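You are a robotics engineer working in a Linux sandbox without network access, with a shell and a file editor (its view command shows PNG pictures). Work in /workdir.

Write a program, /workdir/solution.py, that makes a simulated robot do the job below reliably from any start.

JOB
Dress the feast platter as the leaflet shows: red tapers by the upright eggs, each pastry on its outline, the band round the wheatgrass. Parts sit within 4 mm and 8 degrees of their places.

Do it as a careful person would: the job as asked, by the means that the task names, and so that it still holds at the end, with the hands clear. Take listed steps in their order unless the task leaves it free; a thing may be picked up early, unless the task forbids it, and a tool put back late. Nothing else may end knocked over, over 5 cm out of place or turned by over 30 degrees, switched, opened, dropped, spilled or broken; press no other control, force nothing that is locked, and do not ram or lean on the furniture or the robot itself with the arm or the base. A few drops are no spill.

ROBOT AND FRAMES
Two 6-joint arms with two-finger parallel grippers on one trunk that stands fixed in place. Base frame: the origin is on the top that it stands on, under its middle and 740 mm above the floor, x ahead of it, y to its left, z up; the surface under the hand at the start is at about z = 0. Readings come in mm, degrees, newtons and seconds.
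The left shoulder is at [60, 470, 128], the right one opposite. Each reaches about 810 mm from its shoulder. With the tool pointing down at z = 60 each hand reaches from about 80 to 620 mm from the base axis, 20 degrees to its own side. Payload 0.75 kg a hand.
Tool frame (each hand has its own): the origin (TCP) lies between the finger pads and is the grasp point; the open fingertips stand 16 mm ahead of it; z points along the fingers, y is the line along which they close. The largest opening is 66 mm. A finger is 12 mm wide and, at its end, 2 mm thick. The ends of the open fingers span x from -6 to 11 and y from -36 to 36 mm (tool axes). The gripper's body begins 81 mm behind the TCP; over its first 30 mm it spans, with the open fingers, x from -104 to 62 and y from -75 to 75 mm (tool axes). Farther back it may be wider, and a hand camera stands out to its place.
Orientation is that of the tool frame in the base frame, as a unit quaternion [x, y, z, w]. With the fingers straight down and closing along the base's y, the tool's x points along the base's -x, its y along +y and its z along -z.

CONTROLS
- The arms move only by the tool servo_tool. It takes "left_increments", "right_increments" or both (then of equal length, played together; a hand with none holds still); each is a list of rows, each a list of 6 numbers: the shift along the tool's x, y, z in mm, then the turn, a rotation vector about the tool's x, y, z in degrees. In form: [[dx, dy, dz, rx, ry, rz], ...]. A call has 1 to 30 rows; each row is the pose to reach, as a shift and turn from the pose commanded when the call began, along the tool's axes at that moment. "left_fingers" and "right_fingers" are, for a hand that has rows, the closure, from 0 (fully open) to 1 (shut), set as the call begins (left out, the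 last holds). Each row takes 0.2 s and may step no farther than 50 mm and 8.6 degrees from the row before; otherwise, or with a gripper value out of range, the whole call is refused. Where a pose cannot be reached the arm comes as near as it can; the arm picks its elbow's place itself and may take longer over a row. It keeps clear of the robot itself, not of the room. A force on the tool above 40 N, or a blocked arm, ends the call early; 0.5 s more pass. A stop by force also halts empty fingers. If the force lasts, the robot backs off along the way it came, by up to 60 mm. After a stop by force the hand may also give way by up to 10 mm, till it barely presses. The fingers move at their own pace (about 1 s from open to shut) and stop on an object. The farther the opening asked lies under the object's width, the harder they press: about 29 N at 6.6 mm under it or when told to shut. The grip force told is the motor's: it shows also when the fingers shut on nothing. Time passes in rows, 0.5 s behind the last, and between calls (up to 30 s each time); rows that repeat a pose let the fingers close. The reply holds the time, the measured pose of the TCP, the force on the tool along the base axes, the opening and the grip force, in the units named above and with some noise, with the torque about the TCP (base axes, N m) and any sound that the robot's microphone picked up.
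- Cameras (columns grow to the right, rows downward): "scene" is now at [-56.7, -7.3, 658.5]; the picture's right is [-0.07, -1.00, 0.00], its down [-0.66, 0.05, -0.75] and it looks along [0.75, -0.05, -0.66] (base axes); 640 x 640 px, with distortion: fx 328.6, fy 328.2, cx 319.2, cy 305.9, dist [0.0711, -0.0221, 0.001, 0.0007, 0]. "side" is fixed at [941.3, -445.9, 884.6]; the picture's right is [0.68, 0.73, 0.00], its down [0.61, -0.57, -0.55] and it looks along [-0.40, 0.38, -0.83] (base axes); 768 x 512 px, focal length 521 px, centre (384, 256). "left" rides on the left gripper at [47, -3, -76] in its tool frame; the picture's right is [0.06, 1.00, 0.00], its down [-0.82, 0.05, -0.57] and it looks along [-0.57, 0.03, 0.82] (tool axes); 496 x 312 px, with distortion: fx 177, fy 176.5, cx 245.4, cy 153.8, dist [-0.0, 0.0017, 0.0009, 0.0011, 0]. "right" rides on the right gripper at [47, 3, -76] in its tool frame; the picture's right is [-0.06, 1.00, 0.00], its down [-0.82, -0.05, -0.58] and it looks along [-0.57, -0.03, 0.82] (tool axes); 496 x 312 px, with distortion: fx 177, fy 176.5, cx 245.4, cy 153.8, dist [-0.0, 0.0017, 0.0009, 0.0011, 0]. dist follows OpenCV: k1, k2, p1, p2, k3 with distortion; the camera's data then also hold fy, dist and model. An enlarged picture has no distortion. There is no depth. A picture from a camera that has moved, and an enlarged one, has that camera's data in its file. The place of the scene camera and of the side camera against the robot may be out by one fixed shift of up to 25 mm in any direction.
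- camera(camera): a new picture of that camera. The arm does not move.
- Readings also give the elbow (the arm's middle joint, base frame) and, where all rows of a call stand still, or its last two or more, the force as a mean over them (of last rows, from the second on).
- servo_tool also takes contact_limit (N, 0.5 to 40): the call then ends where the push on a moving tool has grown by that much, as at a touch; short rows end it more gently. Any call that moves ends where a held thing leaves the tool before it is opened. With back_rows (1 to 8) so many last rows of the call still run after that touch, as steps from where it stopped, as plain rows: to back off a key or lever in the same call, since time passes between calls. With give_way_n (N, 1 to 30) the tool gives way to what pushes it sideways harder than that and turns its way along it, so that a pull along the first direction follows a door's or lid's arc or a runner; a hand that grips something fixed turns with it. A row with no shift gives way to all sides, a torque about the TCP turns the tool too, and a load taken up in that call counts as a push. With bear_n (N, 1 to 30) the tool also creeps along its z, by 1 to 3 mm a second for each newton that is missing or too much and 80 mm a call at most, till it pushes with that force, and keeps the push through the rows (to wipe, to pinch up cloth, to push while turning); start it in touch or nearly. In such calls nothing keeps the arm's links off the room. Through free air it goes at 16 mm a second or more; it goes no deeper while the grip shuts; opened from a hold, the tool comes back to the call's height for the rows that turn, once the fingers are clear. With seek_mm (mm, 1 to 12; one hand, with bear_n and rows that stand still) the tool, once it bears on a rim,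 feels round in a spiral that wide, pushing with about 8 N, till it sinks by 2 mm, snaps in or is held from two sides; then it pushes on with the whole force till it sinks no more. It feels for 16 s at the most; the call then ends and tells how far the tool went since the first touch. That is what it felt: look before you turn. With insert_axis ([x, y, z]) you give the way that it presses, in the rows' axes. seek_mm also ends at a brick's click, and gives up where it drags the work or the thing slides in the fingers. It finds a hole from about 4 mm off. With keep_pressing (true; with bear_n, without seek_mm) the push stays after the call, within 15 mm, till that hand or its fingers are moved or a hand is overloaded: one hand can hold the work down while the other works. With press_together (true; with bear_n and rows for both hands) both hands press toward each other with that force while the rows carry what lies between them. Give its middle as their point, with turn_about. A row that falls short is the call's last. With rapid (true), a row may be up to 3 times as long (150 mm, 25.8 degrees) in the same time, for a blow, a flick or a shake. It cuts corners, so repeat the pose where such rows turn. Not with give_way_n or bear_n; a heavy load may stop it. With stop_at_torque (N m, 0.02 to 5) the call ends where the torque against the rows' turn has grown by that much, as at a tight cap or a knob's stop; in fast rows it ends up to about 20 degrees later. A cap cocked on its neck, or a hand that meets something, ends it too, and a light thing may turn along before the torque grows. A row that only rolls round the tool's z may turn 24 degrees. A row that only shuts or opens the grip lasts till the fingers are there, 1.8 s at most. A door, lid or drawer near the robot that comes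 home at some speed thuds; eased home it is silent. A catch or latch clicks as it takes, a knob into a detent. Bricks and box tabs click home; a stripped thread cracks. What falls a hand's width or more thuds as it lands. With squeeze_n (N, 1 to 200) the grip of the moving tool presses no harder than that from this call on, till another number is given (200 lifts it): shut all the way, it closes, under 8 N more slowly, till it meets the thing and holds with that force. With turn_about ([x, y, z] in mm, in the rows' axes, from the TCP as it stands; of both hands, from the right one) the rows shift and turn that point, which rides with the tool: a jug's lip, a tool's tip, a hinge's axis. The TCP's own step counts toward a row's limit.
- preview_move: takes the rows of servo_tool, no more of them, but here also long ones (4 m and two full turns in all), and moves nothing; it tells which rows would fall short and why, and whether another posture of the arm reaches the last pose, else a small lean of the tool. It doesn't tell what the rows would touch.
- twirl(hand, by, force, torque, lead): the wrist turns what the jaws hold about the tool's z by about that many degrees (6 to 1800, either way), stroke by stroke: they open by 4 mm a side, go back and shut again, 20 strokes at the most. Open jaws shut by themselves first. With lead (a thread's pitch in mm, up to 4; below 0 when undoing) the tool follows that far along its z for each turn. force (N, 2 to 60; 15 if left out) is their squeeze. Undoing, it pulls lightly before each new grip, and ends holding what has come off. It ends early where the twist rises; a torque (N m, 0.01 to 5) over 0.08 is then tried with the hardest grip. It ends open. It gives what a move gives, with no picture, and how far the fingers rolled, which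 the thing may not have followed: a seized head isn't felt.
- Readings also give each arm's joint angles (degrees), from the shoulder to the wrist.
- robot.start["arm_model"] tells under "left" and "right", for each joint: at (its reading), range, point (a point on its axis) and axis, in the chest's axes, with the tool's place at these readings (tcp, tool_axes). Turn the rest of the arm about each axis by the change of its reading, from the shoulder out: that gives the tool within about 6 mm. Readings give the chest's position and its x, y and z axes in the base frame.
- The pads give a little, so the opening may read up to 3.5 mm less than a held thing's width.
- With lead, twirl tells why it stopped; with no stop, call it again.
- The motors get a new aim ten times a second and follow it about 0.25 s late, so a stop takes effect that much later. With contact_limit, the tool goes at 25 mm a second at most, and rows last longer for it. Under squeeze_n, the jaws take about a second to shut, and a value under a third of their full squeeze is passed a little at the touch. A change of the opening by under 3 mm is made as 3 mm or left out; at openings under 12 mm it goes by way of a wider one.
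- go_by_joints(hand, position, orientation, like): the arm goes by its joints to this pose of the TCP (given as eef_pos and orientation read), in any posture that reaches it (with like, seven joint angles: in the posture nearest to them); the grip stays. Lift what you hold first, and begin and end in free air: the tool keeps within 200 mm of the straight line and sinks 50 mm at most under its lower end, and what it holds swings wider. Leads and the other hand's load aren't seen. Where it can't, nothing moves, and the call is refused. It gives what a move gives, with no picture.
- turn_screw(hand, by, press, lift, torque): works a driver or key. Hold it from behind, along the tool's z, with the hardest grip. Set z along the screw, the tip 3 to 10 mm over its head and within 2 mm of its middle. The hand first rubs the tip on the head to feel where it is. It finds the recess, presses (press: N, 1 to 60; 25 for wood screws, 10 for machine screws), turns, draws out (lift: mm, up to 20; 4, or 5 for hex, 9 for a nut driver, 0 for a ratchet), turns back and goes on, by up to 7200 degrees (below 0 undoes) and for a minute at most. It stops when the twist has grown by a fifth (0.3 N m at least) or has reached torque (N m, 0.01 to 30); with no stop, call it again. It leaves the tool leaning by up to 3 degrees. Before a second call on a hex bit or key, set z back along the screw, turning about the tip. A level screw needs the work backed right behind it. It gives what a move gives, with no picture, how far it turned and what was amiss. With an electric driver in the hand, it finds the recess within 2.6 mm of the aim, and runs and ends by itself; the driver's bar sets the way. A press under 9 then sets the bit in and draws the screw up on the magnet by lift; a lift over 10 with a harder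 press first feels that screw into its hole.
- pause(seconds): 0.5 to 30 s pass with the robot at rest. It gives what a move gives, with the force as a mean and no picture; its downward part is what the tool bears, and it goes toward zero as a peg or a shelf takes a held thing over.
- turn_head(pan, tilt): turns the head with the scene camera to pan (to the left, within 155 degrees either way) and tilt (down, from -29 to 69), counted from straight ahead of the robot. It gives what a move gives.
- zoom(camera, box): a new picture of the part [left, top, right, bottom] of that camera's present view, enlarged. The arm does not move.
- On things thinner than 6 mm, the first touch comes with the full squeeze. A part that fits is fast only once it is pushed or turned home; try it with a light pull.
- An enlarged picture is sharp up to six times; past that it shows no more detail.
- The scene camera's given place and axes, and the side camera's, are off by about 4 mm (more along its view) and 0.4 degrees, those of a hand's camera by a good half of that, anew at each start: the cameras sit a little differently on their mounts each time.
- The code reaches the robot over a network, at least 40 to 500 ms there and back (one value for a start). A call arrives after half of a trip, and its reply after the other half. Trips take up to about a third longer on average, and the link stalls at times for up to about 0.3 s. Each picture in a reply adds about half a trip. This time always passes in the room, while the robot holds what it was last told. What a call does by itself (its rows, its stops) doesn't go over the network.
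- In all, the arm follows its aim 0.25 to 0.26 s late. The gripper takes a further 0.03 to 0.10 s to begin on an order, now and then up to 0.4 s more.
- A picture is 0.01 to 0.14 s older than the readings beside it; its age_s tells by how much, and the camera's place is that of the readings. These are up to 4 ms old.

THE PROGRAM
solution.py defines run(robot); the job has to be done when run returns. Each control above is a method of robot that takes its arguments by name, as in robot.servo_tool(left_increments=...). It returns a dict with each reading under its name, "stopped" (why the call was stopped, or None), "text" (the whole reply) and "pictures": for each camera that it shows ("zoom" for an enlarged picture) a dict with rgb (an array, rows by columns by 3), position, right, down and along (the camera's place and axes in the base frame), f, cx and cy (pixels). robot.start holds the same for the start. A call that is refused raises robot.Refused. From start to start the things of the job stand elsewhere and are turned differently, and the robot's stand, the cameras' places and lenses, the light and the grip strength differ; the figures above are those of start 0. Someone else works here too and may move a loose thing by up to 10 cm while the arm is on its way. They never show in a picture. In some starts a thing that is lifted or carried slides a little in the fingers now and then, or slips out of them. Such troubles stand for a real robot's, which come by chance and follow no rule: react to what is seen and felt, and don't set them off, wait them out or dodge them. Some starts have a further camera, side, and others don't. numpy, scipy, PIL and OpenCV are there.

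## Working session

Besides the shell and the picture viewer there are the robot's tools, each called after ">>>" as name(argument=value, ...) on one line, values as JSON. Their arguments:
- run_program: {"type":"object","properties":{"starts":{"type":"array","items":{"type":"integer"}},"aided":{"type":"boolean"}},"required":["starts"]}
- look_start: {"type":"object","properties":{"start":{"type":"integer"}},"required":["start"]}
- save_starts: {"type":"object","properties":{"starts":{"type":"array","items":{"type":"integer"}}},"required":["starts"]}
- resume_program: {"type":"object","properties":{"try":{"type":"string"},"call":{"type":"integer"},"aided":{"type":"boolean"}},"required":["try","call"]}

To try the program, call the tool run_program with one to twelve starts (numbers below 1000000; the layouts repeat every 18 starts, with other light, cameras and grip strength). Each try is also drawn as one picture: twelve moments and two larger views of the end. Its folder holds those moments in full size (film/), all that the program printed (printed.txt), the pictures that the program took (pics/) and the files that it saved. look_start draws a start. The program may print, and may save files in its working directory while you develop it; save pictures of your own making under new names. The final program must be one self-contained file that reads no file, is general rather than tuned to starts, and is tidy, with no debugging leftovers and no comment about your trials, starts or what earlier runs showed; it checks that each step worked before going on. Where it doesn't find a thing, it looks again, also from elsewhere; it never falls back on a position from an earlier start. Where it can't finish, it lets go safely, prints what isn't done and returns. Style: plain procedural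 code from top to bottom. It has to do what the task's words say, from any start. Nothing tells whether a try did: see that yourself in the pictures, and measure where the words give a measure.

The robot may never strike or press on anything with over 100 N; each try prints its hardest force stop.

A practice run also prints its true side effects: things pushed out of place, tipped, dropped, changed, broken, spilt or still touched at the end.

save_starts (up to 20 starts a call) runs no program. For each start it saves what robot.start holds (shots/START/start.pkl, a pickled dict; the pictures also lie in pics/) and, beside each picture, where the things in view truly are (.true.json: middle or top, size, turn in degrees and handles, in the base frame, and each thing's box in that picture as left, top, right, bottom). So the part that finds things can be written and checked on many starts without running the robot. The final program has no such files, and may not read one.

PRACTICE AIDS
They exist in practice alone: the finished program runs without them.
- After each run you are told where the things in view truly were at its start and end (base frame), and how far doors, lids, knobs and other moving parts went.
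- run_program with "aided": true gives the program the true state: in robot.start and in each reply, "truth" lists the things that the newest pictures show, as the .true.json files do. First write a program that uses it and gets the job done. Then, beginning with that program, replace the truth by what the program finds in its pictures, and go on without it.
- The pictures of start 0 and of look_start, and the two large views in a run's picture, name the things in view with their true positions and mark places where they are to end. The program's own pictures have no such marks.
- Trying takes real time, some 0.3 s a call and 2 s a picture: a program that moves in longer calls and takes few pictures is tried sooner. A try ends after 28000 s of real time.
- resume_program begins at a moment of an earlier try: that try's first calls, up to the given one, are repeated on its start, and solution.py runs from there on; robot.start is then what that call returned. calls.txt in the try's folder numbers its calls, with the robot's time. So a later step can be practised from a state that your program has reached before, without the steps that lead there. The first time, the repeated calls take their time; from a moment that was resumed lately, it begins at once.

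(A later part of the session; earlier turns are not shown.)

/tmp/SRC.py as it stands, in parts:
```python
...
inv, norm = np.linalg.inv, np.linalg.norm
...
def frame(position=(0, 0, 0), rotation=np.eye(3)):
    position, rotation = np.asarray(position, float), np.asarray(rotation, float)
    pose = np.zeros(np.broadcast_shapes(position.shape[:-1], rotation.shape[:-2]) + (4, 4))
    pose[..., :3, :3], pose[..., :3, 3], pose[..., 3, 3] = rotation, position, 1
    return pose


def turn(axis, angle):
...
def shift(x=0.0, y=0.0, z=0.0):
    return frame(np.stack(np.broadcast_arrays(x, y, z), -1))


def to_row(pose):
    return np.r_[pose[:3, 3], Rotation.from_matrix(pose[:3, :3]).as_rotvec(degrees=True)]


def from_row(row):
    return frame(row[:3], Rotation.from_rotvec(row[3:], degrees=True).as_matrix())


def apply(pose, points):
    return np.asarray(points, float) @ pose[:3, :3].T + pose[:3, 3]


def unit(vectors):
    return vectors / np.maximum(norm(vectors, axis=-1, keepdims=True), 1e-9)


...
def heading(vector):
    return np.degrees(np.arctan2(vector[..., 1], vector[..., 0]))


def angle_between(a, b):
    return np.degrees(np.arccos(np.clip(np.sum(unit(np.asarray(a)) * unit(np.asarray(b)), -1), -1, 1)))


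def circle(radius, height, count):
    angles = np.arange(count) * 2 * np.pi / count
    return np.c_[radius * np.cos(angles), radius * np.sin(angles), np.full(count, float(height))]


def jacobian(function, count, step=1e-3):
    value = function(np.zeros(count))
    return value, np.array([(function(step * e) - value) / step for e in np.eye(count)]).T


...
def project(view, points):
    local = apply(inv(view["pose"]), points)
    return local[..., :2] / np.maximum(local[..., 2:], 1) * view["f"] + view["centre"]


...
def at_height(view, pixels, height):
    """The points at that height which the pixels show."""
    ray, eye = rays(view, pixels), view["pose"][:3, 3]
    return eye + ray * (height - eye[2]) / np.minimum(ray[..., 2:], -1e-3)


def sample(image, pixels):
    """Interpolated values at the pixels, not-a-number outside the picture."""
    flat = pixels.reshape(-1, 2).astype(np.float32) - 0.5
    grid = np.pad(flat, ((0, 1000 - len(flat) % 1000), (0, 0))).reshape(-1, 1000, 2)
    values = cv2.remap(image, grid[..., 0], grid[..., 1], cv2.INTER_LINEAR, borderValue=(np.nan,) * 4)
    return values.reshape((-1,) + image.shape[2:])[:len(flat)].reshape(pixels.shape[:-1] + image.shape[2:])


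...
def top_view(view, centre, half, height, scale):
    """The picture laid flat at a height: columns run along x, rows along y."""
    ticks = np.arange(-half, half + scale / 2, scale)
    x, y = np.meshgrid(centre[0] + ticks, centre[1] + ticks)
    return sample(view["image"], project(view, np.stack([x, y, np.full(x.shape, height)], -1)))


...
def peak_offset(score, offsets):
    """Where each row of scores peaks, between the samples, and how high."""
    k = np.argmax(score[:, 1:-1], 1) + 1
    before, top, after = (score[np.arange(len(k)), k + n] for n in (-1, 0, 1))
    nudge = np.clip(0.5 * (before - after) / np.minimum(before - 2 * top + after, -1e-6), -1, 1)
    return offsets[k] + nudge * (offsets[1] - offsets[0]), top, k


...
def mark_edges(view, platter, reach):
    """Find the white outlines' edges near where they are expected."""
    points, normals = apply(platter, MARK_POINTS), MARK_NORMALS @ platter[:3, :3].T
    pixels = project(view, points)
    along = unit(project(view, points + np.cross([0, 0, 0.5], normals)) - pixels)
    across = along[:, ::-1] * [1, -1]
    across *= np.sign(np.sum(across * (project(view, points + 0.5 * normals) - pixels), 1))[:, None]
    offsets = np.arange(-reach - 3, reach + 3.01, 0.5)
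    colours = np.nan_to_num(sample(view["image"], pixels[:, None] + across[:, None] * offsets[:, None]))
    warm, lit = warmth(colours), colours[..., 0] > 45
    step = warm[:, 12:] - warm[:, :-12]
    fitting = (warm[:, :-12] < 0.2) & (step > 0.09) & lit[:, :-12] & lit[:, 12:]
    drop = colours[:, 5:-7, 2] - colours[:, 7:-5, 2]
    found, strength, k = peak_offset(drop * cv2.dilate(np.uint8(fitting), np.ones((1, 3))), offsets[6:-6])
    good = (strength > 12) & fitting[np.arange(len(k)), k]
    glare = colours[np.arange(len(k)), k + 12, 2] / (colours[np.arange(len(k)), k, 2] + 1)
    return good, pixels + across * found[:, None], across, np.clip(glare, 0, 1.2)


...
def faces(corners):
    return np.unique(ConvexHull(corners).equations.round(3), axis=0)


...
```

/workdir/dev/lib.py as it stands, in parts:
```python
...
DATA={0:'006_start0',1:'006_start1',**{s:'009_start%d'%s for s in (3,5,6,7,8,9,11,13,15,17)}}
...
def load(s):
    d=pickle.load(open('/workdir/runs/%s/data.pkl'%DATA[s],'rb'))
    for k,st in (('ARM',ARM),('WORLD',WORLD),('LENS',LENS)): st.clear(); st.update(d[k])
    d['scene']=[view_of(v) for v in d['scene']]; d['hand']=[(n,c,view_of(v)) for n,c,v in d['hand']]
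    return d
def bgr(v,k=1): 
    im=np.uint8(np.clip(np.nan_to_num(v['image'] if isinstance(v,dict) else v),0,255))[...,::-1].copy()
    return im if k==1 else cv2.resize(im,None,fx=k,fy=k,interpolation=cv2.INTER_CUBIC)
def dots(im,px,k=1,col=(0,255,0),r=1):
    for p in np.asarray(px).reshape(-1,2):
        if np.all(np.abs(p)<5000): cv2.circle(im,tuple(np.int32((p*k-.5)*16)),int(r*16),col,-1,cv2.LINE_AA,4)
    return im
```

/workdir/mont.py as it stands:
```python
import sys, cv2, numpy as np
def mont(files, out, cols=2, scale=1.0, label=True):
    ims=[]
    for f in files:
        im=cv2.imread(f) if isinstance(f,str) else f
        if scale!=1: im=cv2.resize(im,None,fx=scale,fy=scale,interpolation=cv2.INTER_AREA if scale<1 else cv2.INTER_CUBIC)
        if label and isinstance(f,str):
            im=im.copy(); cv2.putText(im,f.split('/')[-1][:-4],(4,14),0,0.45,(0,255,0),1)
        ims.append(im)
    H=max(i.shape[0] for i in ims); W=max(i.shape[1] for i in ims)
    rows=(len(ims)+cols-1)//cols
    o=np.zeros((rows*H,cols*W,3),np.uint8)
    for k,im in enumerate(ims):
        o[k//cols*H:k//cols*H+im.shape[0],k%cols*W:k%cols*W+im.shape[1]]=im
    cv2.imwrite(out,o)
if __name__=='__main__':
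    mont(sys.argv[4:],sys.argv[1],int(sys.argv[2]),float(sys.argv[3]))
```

View /tmp/m.png

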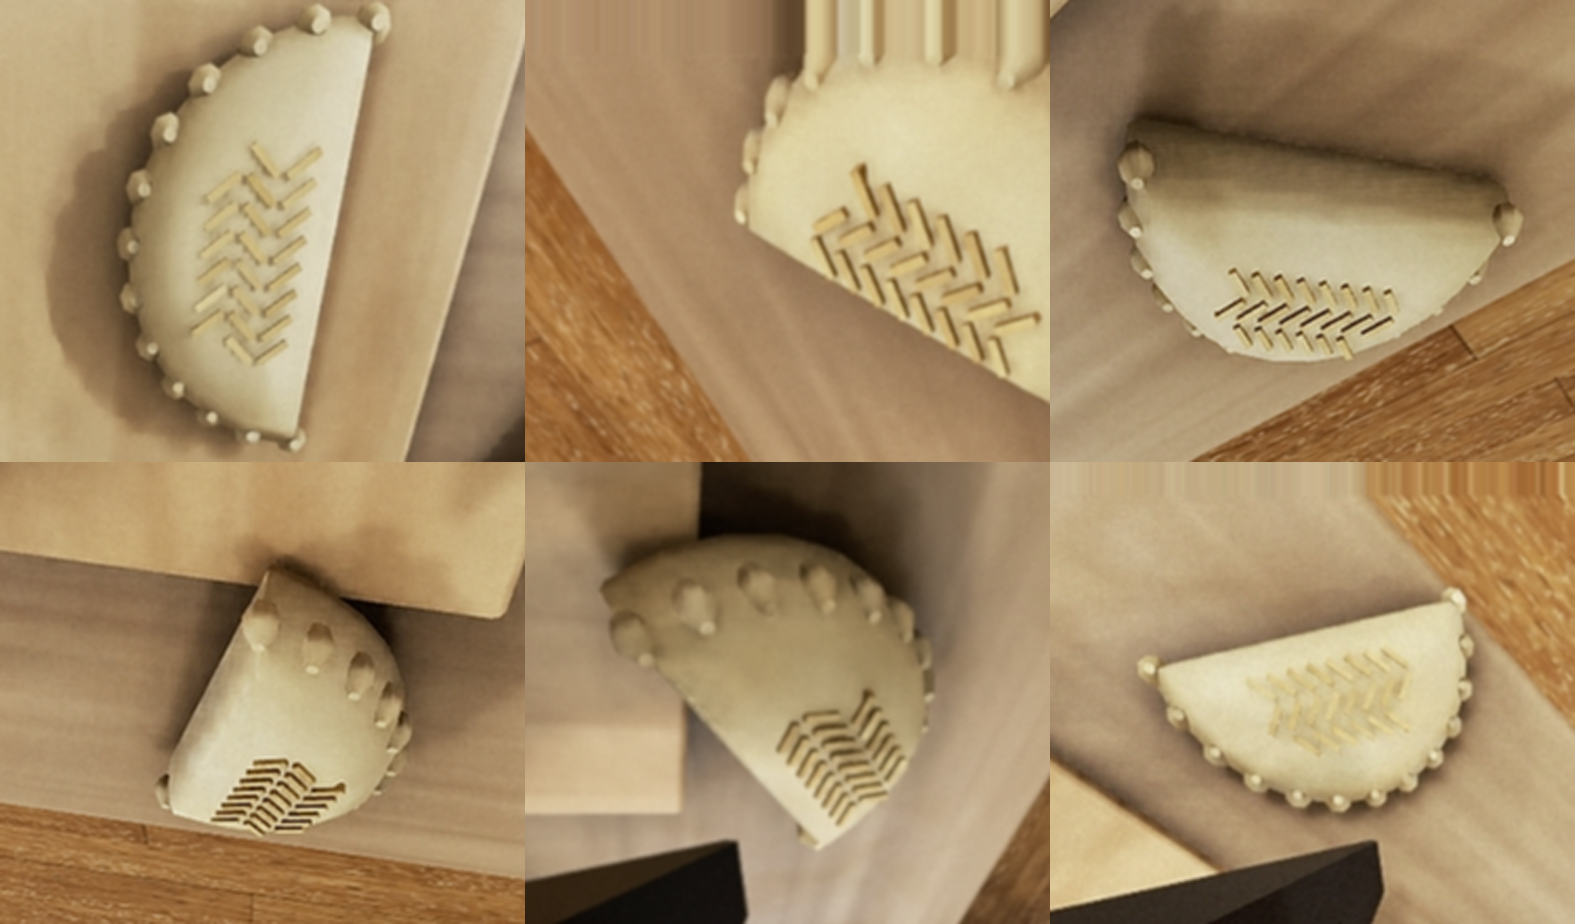

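```bash
cd /workdir; cat > /tmp/a.py <<'E'
exec(open('/workdir/dev/lib.py').read())
ims=[]
def hue(im):
    im=cv2.GaussianBlur(im,(0,0),1.0)
    R,G,B=im[...,0],im[...,1],im[...,2]
    return (G-B)/np.maximum(R-B,5)
for s,k in [(0,9),(5,9),(6,13),(7,12),(11,9),(17,13)]:
    d=load(s)
    a=d['scene'][2]['image'][110:422,120:616]; b=d['hand'][k][2]['image']
    ims+=[cv2.applyColorMap(np.uint8(np.clip((hue(x)-.5)/.45,0,1)*255),cv2.COLORMAP_JET) for x in (a,b)]
mont(ims,'/tmp/m.png',4,.8)
E
python3 /tmp/a.py
```

```text
(no output)
```

View /tmp/m.png

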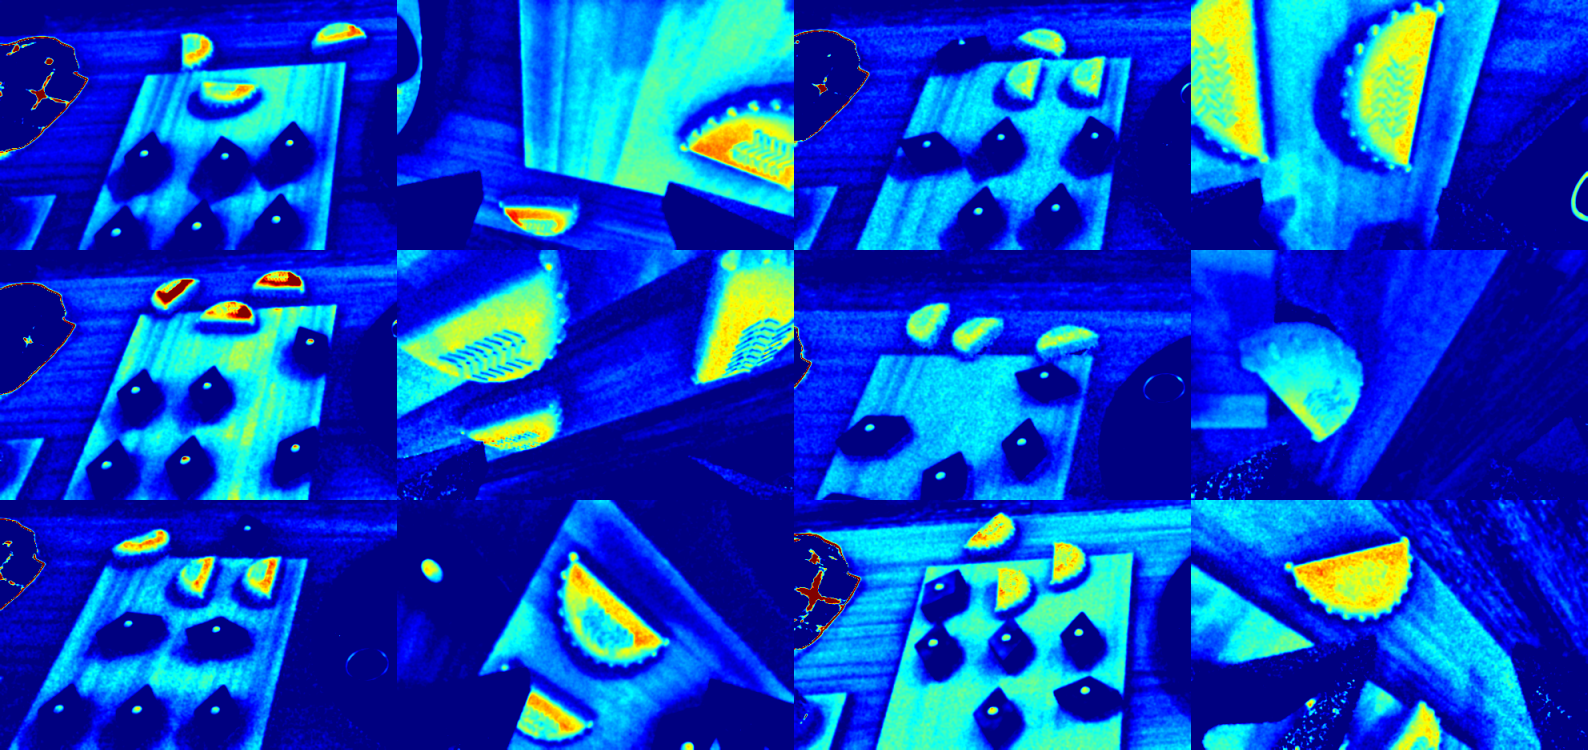

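```bash
cd /workdir
cat > src/p3a_models.py <<'E'


# ---------------------------------------------------------------- what the things look like

def saturation(colours):
    return (colours[..., 0] - colours[..., 2]) / (colours[..., 0] + 12)


def hue(colours):
    """Nought on red and grey, one on yellow."""
    return (colours[..., 1] - colours[..., 2]) / np.maximum(colours[..., 0] - colours[..., 2], 0.14 * colours[..., 0] + 8)


def ramp(values, low, high):
    return np.clip((values - low) / (high - low), 0, 1)


def redness(colours):
    return ramp((colours[..., 0] - 2.6 * colours[..., 1] + 1.6 * colours[..., 2]) / (colours[..., 0] + 20), 0.1, 0.5)


def not_red(colours):
    return 1 - redness(colours)


def yellowness(colours):
    return ramp(saturation(colours), 0.45, 0.7) * ramp(hue(colours), 0.55, 0.68) * ramp(hue(colours), 1.15, 0.95)


def greenness(colours):
    return ramp((colours[..., 1] - np.maximum(colours[..., 0], colours[..., 2])) / (colours[..., 1] + 8), -0.05, 0.15)


def whiteness(colours):
    return ramp(np.abs(saturation(colours)), 0.36, 0.16) * ramp(colours[..., 0], 40, 80)


def bakedness(colours):
    return ramp(saturation(colours), 0.42, 0.66) * ramp(hue(colours), 0.1, 0.22) * ramp(hue(colours), 0.72, 0.62)


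def glaze(colours):
    return ramp(colours[..., 0] - colours[..., 2], 50, 140) * ramp(hue(colours), 0.66, 0.56) * ramp(hue(colours), 0.2, 0.3)


def paleness(colours):
    return ramp(saturation(colours), 0.68, 0.42) * ramp(colours[..., 0], 40, 80)


def creaminess(colours):
    return 8 * np.clip(hue(colours), 0.45, 0.8) * (colours[..., 0] > colours[..., 1])


def lathe(profile, count=32):
    return np.vstack([circle(radius, height, count) for radius, height in profile])


def loft(outline, layers):
    return np.vstack([outline * scale + [0, 0, height] for scale, height in layers])
E
cat > src/p3b_fit.py <<'E'


# ---------------------------------------------------------------- fitting outlines

def silhouette(view, points, count):
    """Points round a convex body's outline in the picture, with their pixels and outward normals."""
    pixels = project(view, points)
    order = cv2.convexHull(pixels.astype(np.float32), returnPoints=False)[:, 0]
    order = np.r_[order, order[0]]
    sides = np.diff(pixels[order], axis=0)
    run = np.r_[0, np.cumsum(norm(sides, axis=1) + 1e-6)]
    along = (np.arange(count) + 0.5) / count * run[-1]
    k = np.searchsorted(run, along) - 1
    share = ((along - run[k]) / (run[k + 1] - run[k]))[:, None]
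    rim = points[order[k]] * (1 - share) + points[order[k + 1]] * share
    return rim, project(view, rim), unit(sides[k, ::-1] * [1, -1])


def hidden(view, points, bodies):
    """Which points lie outside the picture or behind one of the convex bodies, given by their faces."""
    pixels = project(view, points)
    covered = np.any((pixels < 3) | (pixels > np.array(view["image"].shape[1::-1]) - 3), 1)
    for planes in bodies:
        eye, end = planes[:, :3] @ view["pose"][:3, 3] + planes[:, 3], points @ planes[:, :3].T + planes[:, 3]
        crossing = eye / np.where(np.abs(eye - end) < 1e-9, 1e-9, eye - end)
        enter = np.where(eye > 0, np.where(end > 0, 1.0, crossing), 0).max(1)
        covered |= enter < np.where((eye <= 0) & (end > 0), crossing, 1).min(1)
    return covered


def find_edges(view, pose, points, tint, count, reach, bodies):
    """Look across an outline, within reach mm, for the place where the tint falls off."""
    rim, pixels, normals = silhouette(view, apply(pose, points), count)
    scale = view["f"] / norm(rim.mean(0) - view["pose"][:3, 3])
    width = max(0.9 / scale, 0.4 + 0.12 * reach)
    offsets = np.arange(-reach - 1.5 * width, reach + 1.6 * width, width / 3) * scale
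    lines = pixels[:, None] + normals[:, None] * offsets[:, None]
    colours = sum(sample(view["image"], lines + k * normals[:, None, ::-1] * [1, -1]) for k in (-1.2, 0, 1.2)) / 3
    values = tint(np.nan_to_num(colours)) + 0 * colours[..., 0]
    steps = np.nan_to_num(np.lib.stride_tricks.sliding_window_view(values, 9, 1) @ [.2, .3, .3, .2, 0, -.2, -.3, -.3, -.2])
    nearness = 1 / (1 + 0.5 * (offsets[4:-4] / (reach * scale)) ** 2)
    found, strength, _ = peak_offset(steps * nearness, offsets[4:-4])
    clear = ~hidden(view, rim, bodies)
    return dict(view=view, points=apply(inv(pose), rim), pixels=pixels + normals * found[:, None], normals=normals,
                scale=scale, clear=clear, strength=clear * ramp(strength, 0.12, 0.5))


def edge_errors(edges, pose):
    """How far, in mm, the outline at this pose lies from the edges found."""
    return np.concatenate([np.sum((project(edge["view"], apply(pose, edge["points"])) - edge["pixels"])
                                  * edge["normals"], 1) / edge["scale"] for edge in edges])
E
cat > dev/shape.py <<'E'
exec(open('/workdir/dev/lib.py').read())
def fit_simple(parts,pose,views,spread,reaches=(4,3,2,1.5,1)):
    start=pose; prior=np.diag(1/np.array(spread,float)**2)
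    for reach in reaches:
        edges=[find_edges(v,pose,p,t,n,reach,[]) for v in views for p,t,n in parts]
        st=np.concatenate([e['strength']/(0.15+.6/e['scale'])**2/4 for e in edges])
        for _ in range(2):
            e,J=jacobian(lambda c:edge_errors(edges,pose@from_row(c)),6)
            w=st/(1+(3*e/reach)**2)**2
            pose=pose@from_row(-np.linalg.solve(J.T@(J*w[:,None])+prior,J.T@(w*e)+prior@to_row(inv(start)@pose)))
    return pose,edges
def inview(v,c,m=20):
    p=project(v,np.array(c,float)); return np.all(p>m) and np.all(p<np.array(v['image'].shape[1::-1])-m) and apply(inv(v['pose']),c)[2]>30
def show(v,pose,parts,half=45,size=400,edges=None,centre=(0,0,20)):
    c=apply(pose,centre); sc=v['f']/norm(c-v['pose'][:3,3]); k=size/(2*half*sc); p0=project(v,c)-half*sc
    im=cv2.warpAffine(bgr(v),np.array([[k,0,(.5-p0[0])*k-.5],[0,k,(.5-p0[1])*k-.5]]),(size,size),flags=cv2.INTER_CUBIC)
    for p,t,n in parts: dots(im,silhouette(v,apply(pose,p),n)[1]-p0,k,(255,255,0),1.1)
    for e in edges or []:
        if e['view'] is v: dots(im,e['pixels'][e['strength']>.3]-p0,k,(0,255,0),.8)
    return im
def refine_shape(make,par,cases,sd,iters=4):
    """cases: [pose,views,spread]; alternate pose fits & joint linearised shape step"""
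    par=np.array(par,float); p0=par.copy()
    for it in range(iters):
        H=np.diag(1/np.array(sd,float)**2); g=H@(par-p0); rs=[]
        for c in cases:
            parts=make(par); pose,edges=fit_simple(parts,c[0],c[1],c[2],(4,3,2,1.5,1.2) if it==0 else (2.5,1.5,1.2)); c[3:]=[pose]
            def err(x):
                P=pose@from_row(x[:6]); pp=make(par+x[6:]); out=[]; k=0
                for v in c[1]:
                    for p,t,n in pp:
                        e=edges[k]; k+=1; px=project(v,apply(P,p))
                        out.append(((px@e['normals'].T).max(0)-np.sum(e['pixels']*e['normals'],1))/e['scale'])
                return np.concatenate(out)
            e,J=jacobian(err,6+len(par),1e-2)
            st=np.concatenate([x['strength']/(0.15+.6/x['scale'])**2/4 for x in edges]); w=st/(1+(e/.7)**2)**2
            A=J.T@(J*w[:,None]); b=J.T@(w*e); Pr=np.diag(1/np.array(c[2],float)**2); A[:6,:6]+=Pr; b[:6]+=Pr@to_row(inv(c[0])@pose)
            K=A[6:,:6]@inv(A[:6,:6]); H+=A[6:,6:]-K@A[:6,6:]; g+=b[6:]-K@b[:6]; rs.append(np.median(np.abs(e[st>0])) if (st>0).any() else 9)
        par=par-np.linalg.solve(H,g); print(par,'med res %.3f'%np.median(rs))
    return par
def cases_for(name,zfoot=None,flat=True):
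    out=[]
    for s in DATA:
        d=load(s)
        for n,c,v in d['hand']:
            if n!=name: continue
            t=min(d['truth'],key=lambda t:norm(np.array(t['centre'])+d['off']-c))
            if flat and t['tilt']>1: continue
            if name=='wheatgrass pot' and s in(5,8): continue
            sv=[x for x in d['scene'][5:] if inview(x,c,70)][:1]
            out.append([shift(c[0],c[1],t['foot_top_z'][0])@turn('z',t['yaw']),[v]+sv,[3,3,.5,.5,.5,3],s])
    return out
E
cat > /tmp/a.py <<'E'
exec(open('/workdir/dev/shape.py').read())
def egg(p):
    a=np.radians(np.linspace(-90,90,25)); t=np.sin(a)
    return [(lathe(zip(p[0]*np.cos(a)*(1-p[2]*t+p[3]*t*t),p[1]/2*(1+t))),redness,64)]
C=cases_for('feast egg'); pe=refine_shape(egg,[21,53,.1,0],C,[2,3,.2,.1])
ims=[show(C[k][1][j],C[k][3],egg(pe),size=300) for k in (0,5) for j in (0,1)]
print(np.array([c[3][:3,3]-c[0][:3,3] for c in C]).T)
def band(p): return [(lathe([(p[0],0),(p[0],p[2])],48),redness,64),(circle(p[1],p[2],48),not_red,32),(circle(p[1],0,48),not_red,32)]
C=cases_for('red band'); pb=refine_shape(band,[28,24,18],C,[2,2,2])
ims+=[show(C[k][1][j],C[k][3],band(pb),size=300,centre=(0,0,9)) for k in (0,5) for j in (0,1)]
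def pot(p): return [(lathe([(p[0],0),(p[1],p[2])],48),whiteness,64),(lathe([(p[3],p[2]),(p[4],p[5])]),greenness,48)]
C=cases_for('wheatgrass pot'); pp=refine_shape(pot,[24,28,35,22,22,92],C,[4,2,5,3,3,5],6)
ims+=[show(C[k][1][j],C[k][3],pot(pp),65,size=300,centre=(0,0,45)) for k in (0,5) for j in (0,1)]
def taper(p,t=redness): return [(lathe([(p[0],0),(p[0],p[1]),(p[2],p[3])],16),t,64)]
C=cases_for('red taper'); pt=refine_shape(taper,[6,84,2,90],C,[1,4,2,4])
ims+=[show(C[k][1][j],C[k][3],taper(pt),60,size=300,centre=(0,0,45)) for k in (0,5) for j in (0,1)]
D=np.array([[1,0,0],[0,1,0],[-1,0,0],[0,-1,0.]])
def pak(p): return [(loft(D*[p[0],p[1],0],[(1,0),(1,p[2])]),bakedness,64),(loft(D*[p[0],p[1],0],[(1,p[2])]),glaze,48),(lathe([(p[3],p[2]),(p[3],p[2]+1.5),(p[4],p[5])],16),paleness,16)]
C=cases_for('saffron pakhlava'); pk=refine_shape(pak,[33,20,22,6,3,28],C,[2,2,3,2,2,2],5)
ims+=[show(C[k][1][j],C[k][3],pak(pk),45,size=300,centre=(0,0,14)) for k in (0,5) for j in (0,1)]
mont(ims,'/tmp/m.png',4,1)
E
time python3 /tmp/a.py
```

```text
[20.41 52.51  0.1   0.04] med res 0.374
[20.2  52.43  0.09  0.05] med res 0.211
[20.13 52.45  0.09  0.04] med res 0.143
[20.1  52.48  0.09  0.03] med res 0.122
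[[ 2.19  1.    0.23  0.23 -0.08 -0.48  0.27 -0.21 -2.28 -1.49  0.77  1.07  0.27  0.38  0.41  1.14  0.32 -0.09  0.36  0.49 -0.5  -1.21 -1.21 -0.98  0.72  1.12  1.06  0.85  0.01  0.1 ]
 [ 0.37  0.57 -0.05 -0.32 -0.1  -0.16  0.55  0.36 -0.29 -0.65  0.63  0.38  0.47  0.08  0.01  0.18  0.36  0.37 -0.53 -0.63  0.36  0.24  0.17  0.14  0.87  0.66  0.66 -0.05  0.15  0.03]
 [-0.31 -0.16 -0.18 -0.13 -0.   -0.06 -0.23 -0.27 -0.1  -0.18  0.11  0.01 -0.07  0.15  0.01  0.01 -0.05  0.01 -0.3  -0.23 -0.    0.09  0.14  0.03 -0.08 -0.15 -0.26  0.01  0.08 -0.05]]
[28.09 24.28 16.93] med res 0.532
[28.18 24.54 16.19] med res 0.411
[28.22 24.73 15.92] med res 0.285
[28.24 24.84 15.84] med res 0.255
[23.96 28.27 35.02 22.13 22.23 91.23] med res 0.556
[23.89 28.49 34.65 22.26 22.43 90.65] med res 0.494
[23.79 28.62 34.28 22.37 22.57 90.17] med res 0.374
[23.7  28.69 34.   22.48 22.7  89.73] med res 0.310
[23.63 28.74 33.8  22.57 22.77 89.39] med res 0.268
[23.55 28.77 33.69 22.63 22.81 89.12] med res 0.237
[ 5.67 81.92  3.02 88.27] med res 0.627
[ 5.57 80.74  2.7  87.4 ] med res 0.249
[ 5.57 80.33  2.71 87.02] med res 0.171
[ 5.57 80.15  2.72 86.86] med res 0.171
[32.98 19.99 20.72  5.86  4.54 25.18] med res 0.252
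[32.95 20.03 20.3   5.74  5.   24.24] med res 0.144
[32.91 20.05 20.11  5.62  5.26 23.73] med res 0.133
[32.88 20.08 20.02  5.5   5.42 23.43] med res 0.138
[32.85 20.1  19.99  5.36  5.55 23.21] med res 0.139
real	0m15.515s
user	0m15.359s
sys	0m0.273s
```

View /tmp/m.png

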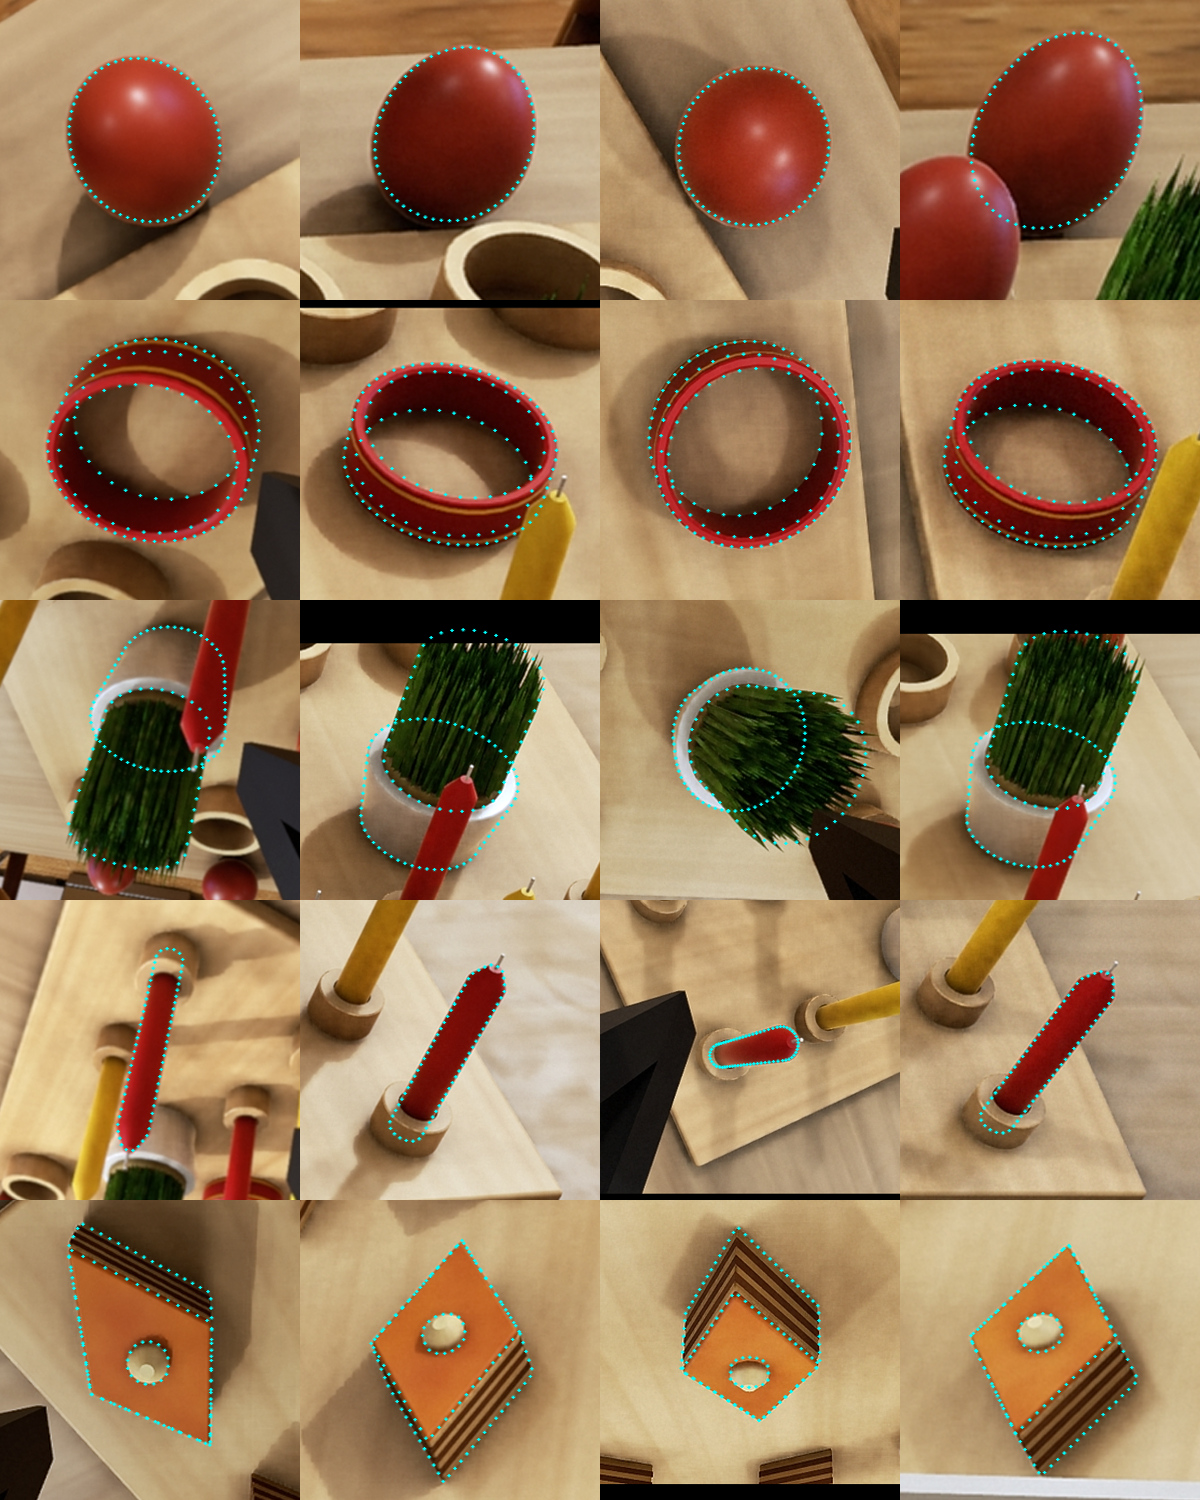

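```bash
cd /workdir
cat >> src/p3b_fit.py <<'E'


def candidates(view, parts, poses, span, taken):
    """Shift each rough pose about by span mm to where the picture resembles the thing; best first."""
    if not poses:
        return []
    shrink = 0.55 * np.median([norm(pose[:3, 3] - view["pose"][:3, 3]) for pose in poses]) / view["f"]
    image = cv2.resize(view["image"], None, fx=shrink, fy=shrink, interpolation=cv2.INTER_AREA)
    small, half, border = dict(view, f=view["f"] * shrink, centre=view["centre"] * shrink), int(0.55 * span), 150
    free = np.ones(image.shape[:2], np.float32)
    for points in taken:
        cv2.fillConvexPoly(free, np.int32(silhouette(small, points, 32)[1]), 0)
    windows = [[np.lib.stride_tricks.sliding_window_view(np.pad(layer, border + half, constant_values=outside),
                                                         (2 * half + 1, 2 * half + 1))
                for layer, outside in ((tint(image) * free, 0), (tint(image) * free, 9))] for _, tint, _ in parts]
    found, last = [], np.array(image.shape[1::-1]) + 2 * border - 1
    for pose in poses:
        score = 0
        for (points, _, count), (inner, outer) in zip(parts, windows):
            _, pixels, normals = silhouette(small, apply(pose, points), count // 2)
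            a, b = (np.clip(np.int32(pixels + way * normals + border), 0, last).T for way in (-1.4, 1.4))
            score = score + np.clip(inner[a[1], a[0]] - outer[b[1], b[0]], -0.1, 0.5).sum(0)
        score = score * 4 / sum(count for _, _, count in parts)
        middle = apply(pose, parts[0][0].mean(0))
        for row, column in np.argwhere((score == cv2.dilate(score, np.ones((9, 9)))) & (score > 0.15)):
            there = at_height(small, project(small, middle) + [column - half, row - half], middle[2])
            found.append((score[row, column], frame(there - middle) @ pose))
    return sorted(found, key=lambda item: -item[0])
E
cat > /tmp/a.py <<'E'
exec(open('/workdir/dev/shape.py').read())
def moon(p):
    a=np.radians(np.linspace(-90,90,25)); O=np.c_[p[1]*np.cos(a)-15,p[0]*np.sin(a),0*a]
    return [(np.vstack([O*[sx,sy,1]+[dx,0,z] for sx,sy,dx,z in ((1,1,0,0),(1,1,0,p[2]),(p[3],p[4],p[5],(p[2]+p[6])/2),(p[7],p[8],p[9],p[6]))]),creaminess,96)]
par=[35,36,12,.9,.9,0,22,.6,.6,0]
C=[];ims=[]
for s in DATA:
    d=load(s); v=d['scene'][2]; t0=time.time()
    poses=[shift(x,y,5)@turn('z',a) for x in (590,690) for y in (200,300,400) for a in range(0,360,15)]
    c=candidates(v,moon(par),poses,55,[]); keep=[]
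    for sc,P in c:
        if all(norm(P[:2,3]-Q[:2,3])>30 for _,Q in keep): keep.append((sc,P))
    print(s,'%.1f'%(time.time()-t0),[(round(float(sc),2),*P[:2,3].round().astype(int).tolist()) for sc,P in keep[:5]])
    im=bgr(v)
    for sc,P in keep[:3]:
        dots(im,silhouette(v,apply(P,moon(par)[0][0]),60)[1],1,(255,0,0))
        vs=[x for n,_,x in d['hand'] if n=='far' and inview(x,P[:3,3]+[0,0,10],75)]; sv=[x for x in d['scene'][5:] if inview(x,P[:3,3],70)][:1]
        if len(vs)>=1 and sv: C.append([P,vs+sv,[5,5,6,10,10,10]])
    ims.append(im[110:290,250:610])
mont(ims,'/tmp/m.png',4,1); print(len(C))
for c in C: c[0]=fit_simple(moon(par),c[0],c[1],c[2],(8,6,4,3,2))[0]
par=refine_shape(moon,par,C,[2,2,3,.1,.1,2,3,.15,.15,3],8)
pickle.dump(([c[3] for c in C],par),open('/tmp/moon.pkl','wb'))
print(np.array([[*c[3][:3,3],angle_between(c[3][:3,2],[0,0,1]),len(c[1])] for c in C]).T.round(1))
mont([show(v,c[3],moon(par),48,260,centre=(0,0,10)) for c in C[::3] for v in c[1][-2:]][:18],'/tmp/m2.png',6,1)
E
time python3 /tmp/a.py
```

```text
0 0.2 [(0.85, 598, 292), (0.78, 672, 172), (0.71, 658, 348), (0.59, 629, 333), (0.59, 531, 253)]
1 0.3 [(0.85, 698, 360), (0.75, 599, 197), (0.71, 526, 167), (0.66, 630, 274), (0.6, 537, 236)]
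3 0.2 [(0.84, 694, 222), (0.74, 601, 196), (0.69, 629, 363), (0.58, 582, 169), (0.56, 565, 331)]
5 0.3 [(0.9, 615, 215), (0.88, 614, 291), (0.66, 675, 277), (0.6, 566, 184), (0.55, 612, 337)]
6 0.2 [(0.77, 688, 243), (0.7, 636, 299), (0.66, 682, 364), (0.65, 624, 231), (0.64, 621, 195)]
7 0.2 [(0.94, 630, 402), (0.75, 612, 342), (0.69, 602, 241), (0.59, 581, 220), (0.56, 633, 227)]
8 0.2 [(0.91, 618, 181), (0.84, 650, 282), (0.72, 579, 376), (0.58, 550, 388), (0.53, 527, 185)]
9 0.2 [(0.71, 522, 270), (0.66, 601, 378), (0.66, 521, 346), (0.65, 606, 261), (0.59, 676, 289)]
11 0.3 [(0.9, 615, 257), (0.83, 617, 333), (0.65, 562, 428), (0.63, 690, 416), (0.58, 597, 384)]
13 0.2 [(0.85, 671, 237), (0.85, 680, 320), (0.63, 599, 294), (0.56, 584, 261), (0.53, 540, 361)]
15 0.3 [(0.71, 681, 332), (0.7, 627, 198), (0.65, 593, 370), (0.64, 683, 252), (0.64, 607, 330)]
17 0.3 [(0.77, 709, 343), (0.72, 642, 235), (0.72, 618, 294), (0.66, 560, 243), (0.62, 542, 332)]
34
[34.97 36.   12.04  0.9   0.9  -0.03 21.82  0.61  0.61 -0.08] med res 0.308
[34.95 35.99 12.    0.9   0.9  -0.05 21.63  0.61  0.62 -0.12] med res 0.329
[34.94 35.98 11.97  0.89  0.9  -0.07 21.45  0.62  0.63 -0.15] med res 0.326
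[34.92 35.96 11.95  0.89  0.9  -0.08 21.32  0.62  0.63 -0.18] med res 0.332
[34.91 35.95 11.87  0.89  0.9  -0.09 21.17  0.63  0.64 -0.19] med res 0.333
[34.9  35.95 11.82  0.89  0.9  -0.11 21.07  0.63  0.64 -0.19] med res 0.335
[34.89 35.93 11.8   0.89  0.9  -0.12 20.99  0.64  0.64 -0.22] med res 0.328
[34.88 35.92 11.77  0.89  0.9  -0.13 20.91  0.64  0.65 -0.23] med res 0.336
[[595.6 679.4 665.4 705.1 595.3 695.4 599.6 623.7 609.7 615.5 679.5 691.4 630.8 685.4 636.1 612.  602.2 609.7 658.  578.1 520.1 601.1 521.7 609.3 616.9 674.6 679.7 609.9 682.  624.9 593.9
  704.8 638.1 615. ]
 [289.2 175.4 351.  361.6 196.9 223.7 197.3 360.7 213.3 295.1 279.2 246.3 301.5 368.6 406.4 344.6 239.7 179.9 284.6 375.  269.6 379.1 347.4 256.3 338.1 237.5 319.8 295.9 330.4 201.3 370.1
  339.9 232.9 290. ]
 [ 10.1  -2.   -2.2  -0.7   6.2   1.4   4.8   6.1  11.2   2.8   0.6   1.    6.    0.5  -0.4   3.3   3.9   8.7  -1.3   5.    6.7   4.8   3.6   6.5   4.5  -1.5   5.6  -2.6   5.4   3.8   3.6
    8.    8.1   7.7]
 [ 10.3   2.1   4.3   5.1  13.8   5.1   7.6   8.2  12.5  13.3   8.7   8.8   9.4   9.    6.3  13.5  17.2   5.3   3.4   4.9   1.3   5.3   3.3  10.4  18.2  12.   11.8   8.8  10.9   4.7  10.
    6.8  10.    8.6]
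 [  4.    2.    4.    3.    2.    3.    2.    2.    2.    2.    4.    3.    3.    5.    3.    2.    3.    2.    3.    2.    2.    2.    2.    2.    3.    2.    4.    2.    4.    2.    2.
    2.    3.    2. ]]
real	0m9.765s
user	0m9.588s
sys	0m0.311s
```

View /tmp/m2.png

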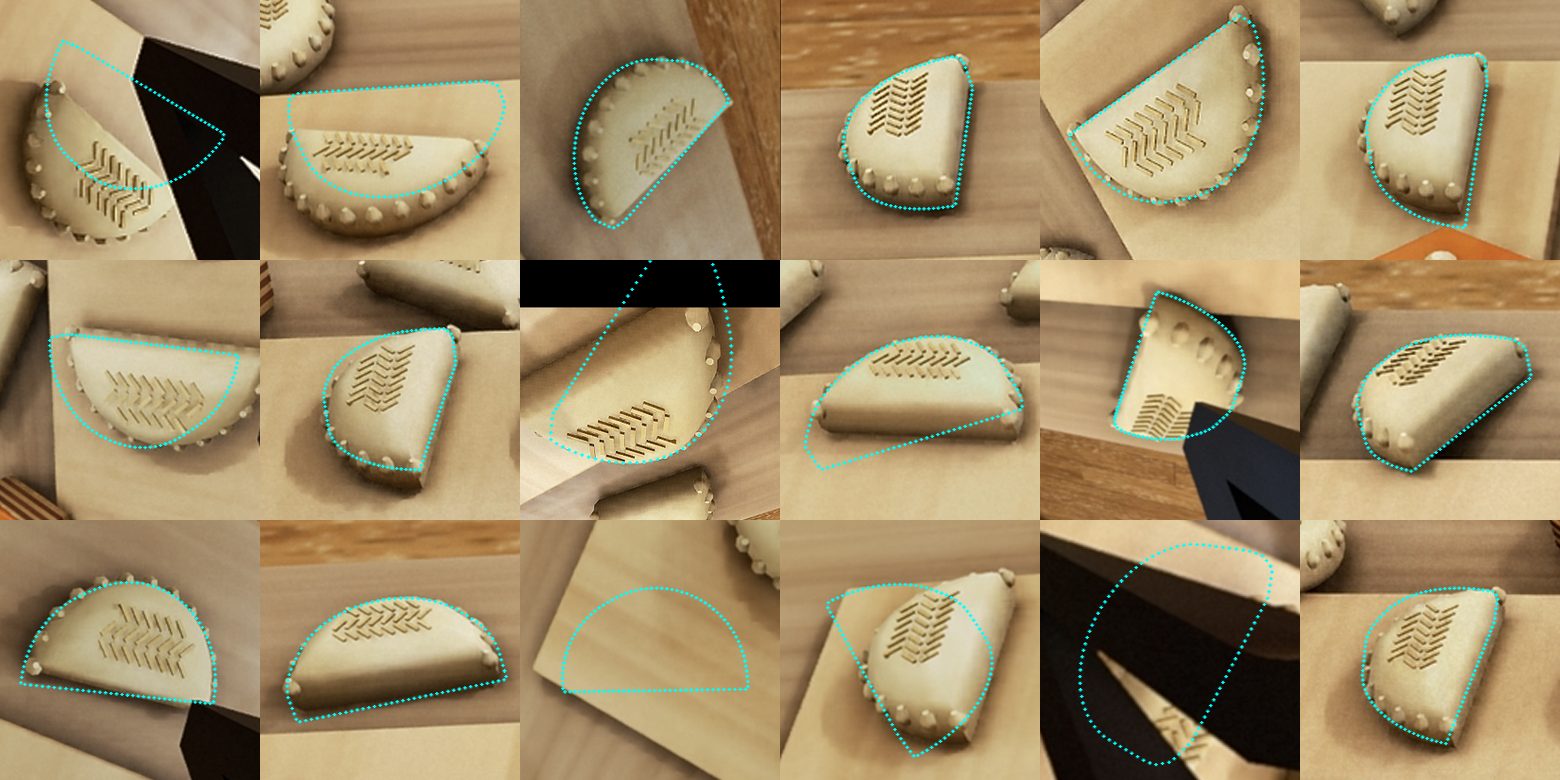

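```bash
cd /workdir; cat > /tmp/a.py <<'E'
exec(open('/workdir/dev/shape.py').read())
def rect(v,P,z,half=40,g=.125):
    t=np.arange(-half,half+g/2,g); x,y=np.meshgrid(t,t)
    return np.nan_to_num(sample(v['image'],project(v,apply(P,np.stack([x,y,0*x+z],-1)))))
d=load(1); P=shift(705.1,361.6,0)
Ps,_=pickle.load(open('/tmp/moon.pkl','rb')); P=P@turn('z',heading(Ps[3][:3,0]))
vs=[x for n,_,x in d['hand'] if n=='far' and inview(x,P[:3,3]+[0,0,10],75)]+[x for x in d['scene'][5:] if inview(x,P[:3,3],70)][:1]
def hp(a): a=np.log(a[...,2]+5); return (cv2.GaussianBlur(a,(0,0),2)-cv2.GaussianBlur(a,(0,0),12))[240:400,180:460]
for z in np.arange(18,26,.5):
    r=[hp(rect(v,P,z)).ravel() for v in vs]; print(z,np.corrcoef(r)[np.triu_indices(len(r),1)])
ims=[]
for v in vs:
    im=bgr(rect(v,P,22.3))
    for k in range(-40,41,10):
        for j in range(-40,41,10): cv2.circle(im,(320+8*k,320+8*j),2,(255,0,0),-1)
    ims.append(im[:,120:560])
mont(ims,'/tmp/m.png',3,1.15)
E
time python3 /tmp/a.py
```

```text
18.0 [-0.05  0.49  0.09]
18.5 [-0.04  0.56 -0.02]
19.0 [0.14 0.62 0.02]
19.5 [0.38 0.67 0.34]
20.0 [0.43 0.72 0.57]
20.5 [0.27 0.77 0.41]
21.0 [0.09 0.8  0.11]
21.5 [0.01 0.83 0.01]
22.0 [-0.01  0.85  0.02]
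22.5 [-0.03  0.87 -0.01]
23.0 [-0.04  0.87 -0.05]
23.5 [-0.05  0.87 -0.06]
24.0 [-0.09  0.86 -0.11]
24.5 [-0.12  0.85 -0.15]
25.0 [-0.08  0.83 -0.08]
25.5 [0.02 0.81 0.06]
real	0m2.168s
user	0m2.023s
sys	0m0.353s
```

View /tmp/m.png

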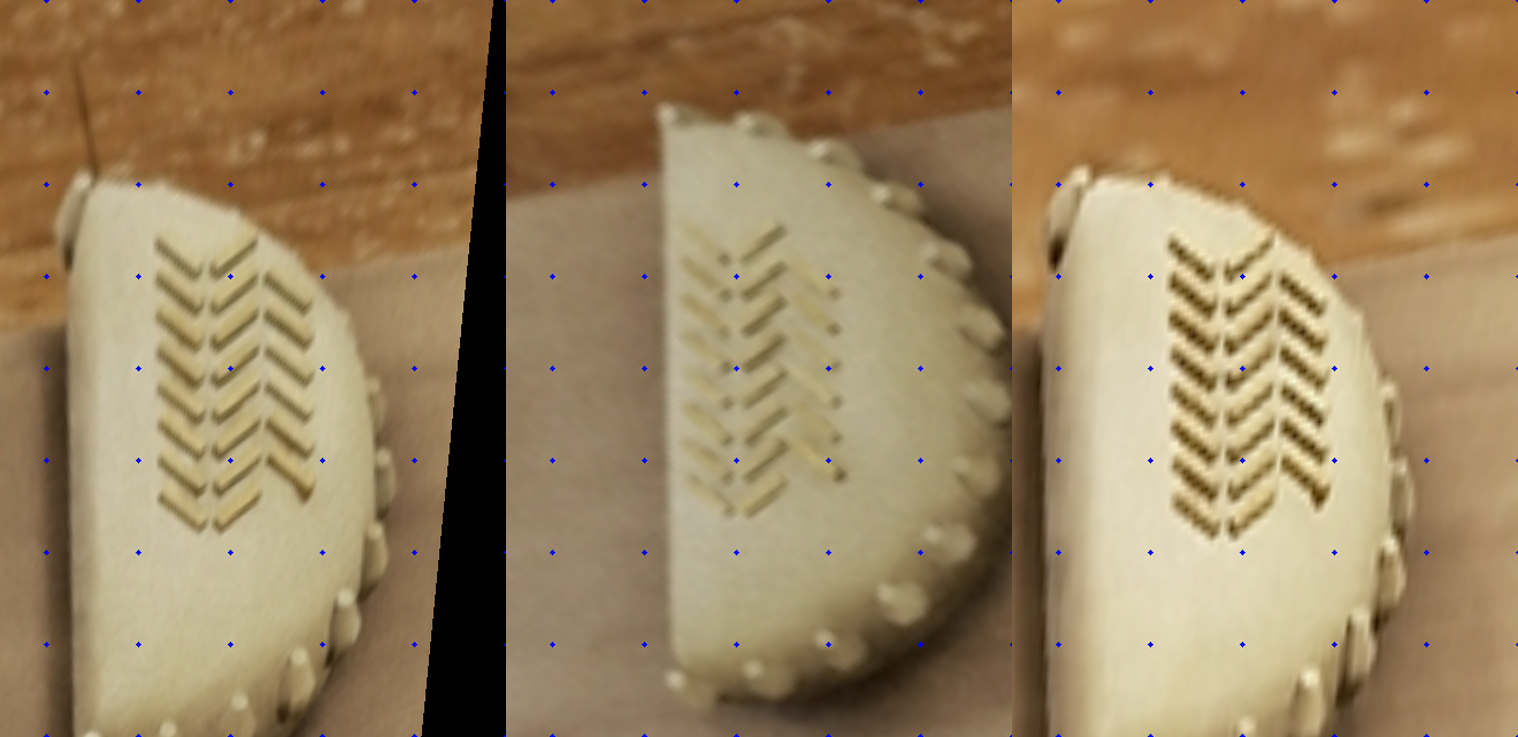

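```bash
cd /workdir; cat > /tmp/a.py <<'E'
exec(open('/workdir/dev/shape.py').read())
ims=[]
for s in (3,7,11,0):
    d=load(s); ims.append(bgr(d['scene'][4])[120:520])
mont(ims,'/tmp/m.png',2,1)
d=load(0); ims=[]
for v,c in ((d['scene'][3],(500,-360)),(d['scene'][2],(500,300))):
    im=bgr(top_view(v,c,200,10,.5))
    for k in range(0,801,100):
        for j in range(0,801,100): cv2.circle(im,(k,j),2,(255,0,0),-1)
    ims.append(im)
mont(ims,'/tmp/m2.png',2,1)
print([(t['name'][:3],(np.array(t['centre'])+d['off'])[:2].round().tolist()) for t in d['truth'][3:9]])
E
time python3 /tmp/a.py
```

```text
[('red', [379.0, -441.0]), ('red', [379.0, -291.0]), ('red', [432.0, -366.0]), ('yel', [379.0, -366.0]), ('yel', [432.0, -441.0]), ('yel', [432.0, -291.0])]
real	0m1.310s
user	0m1.383s
sys	0m0.116s
```

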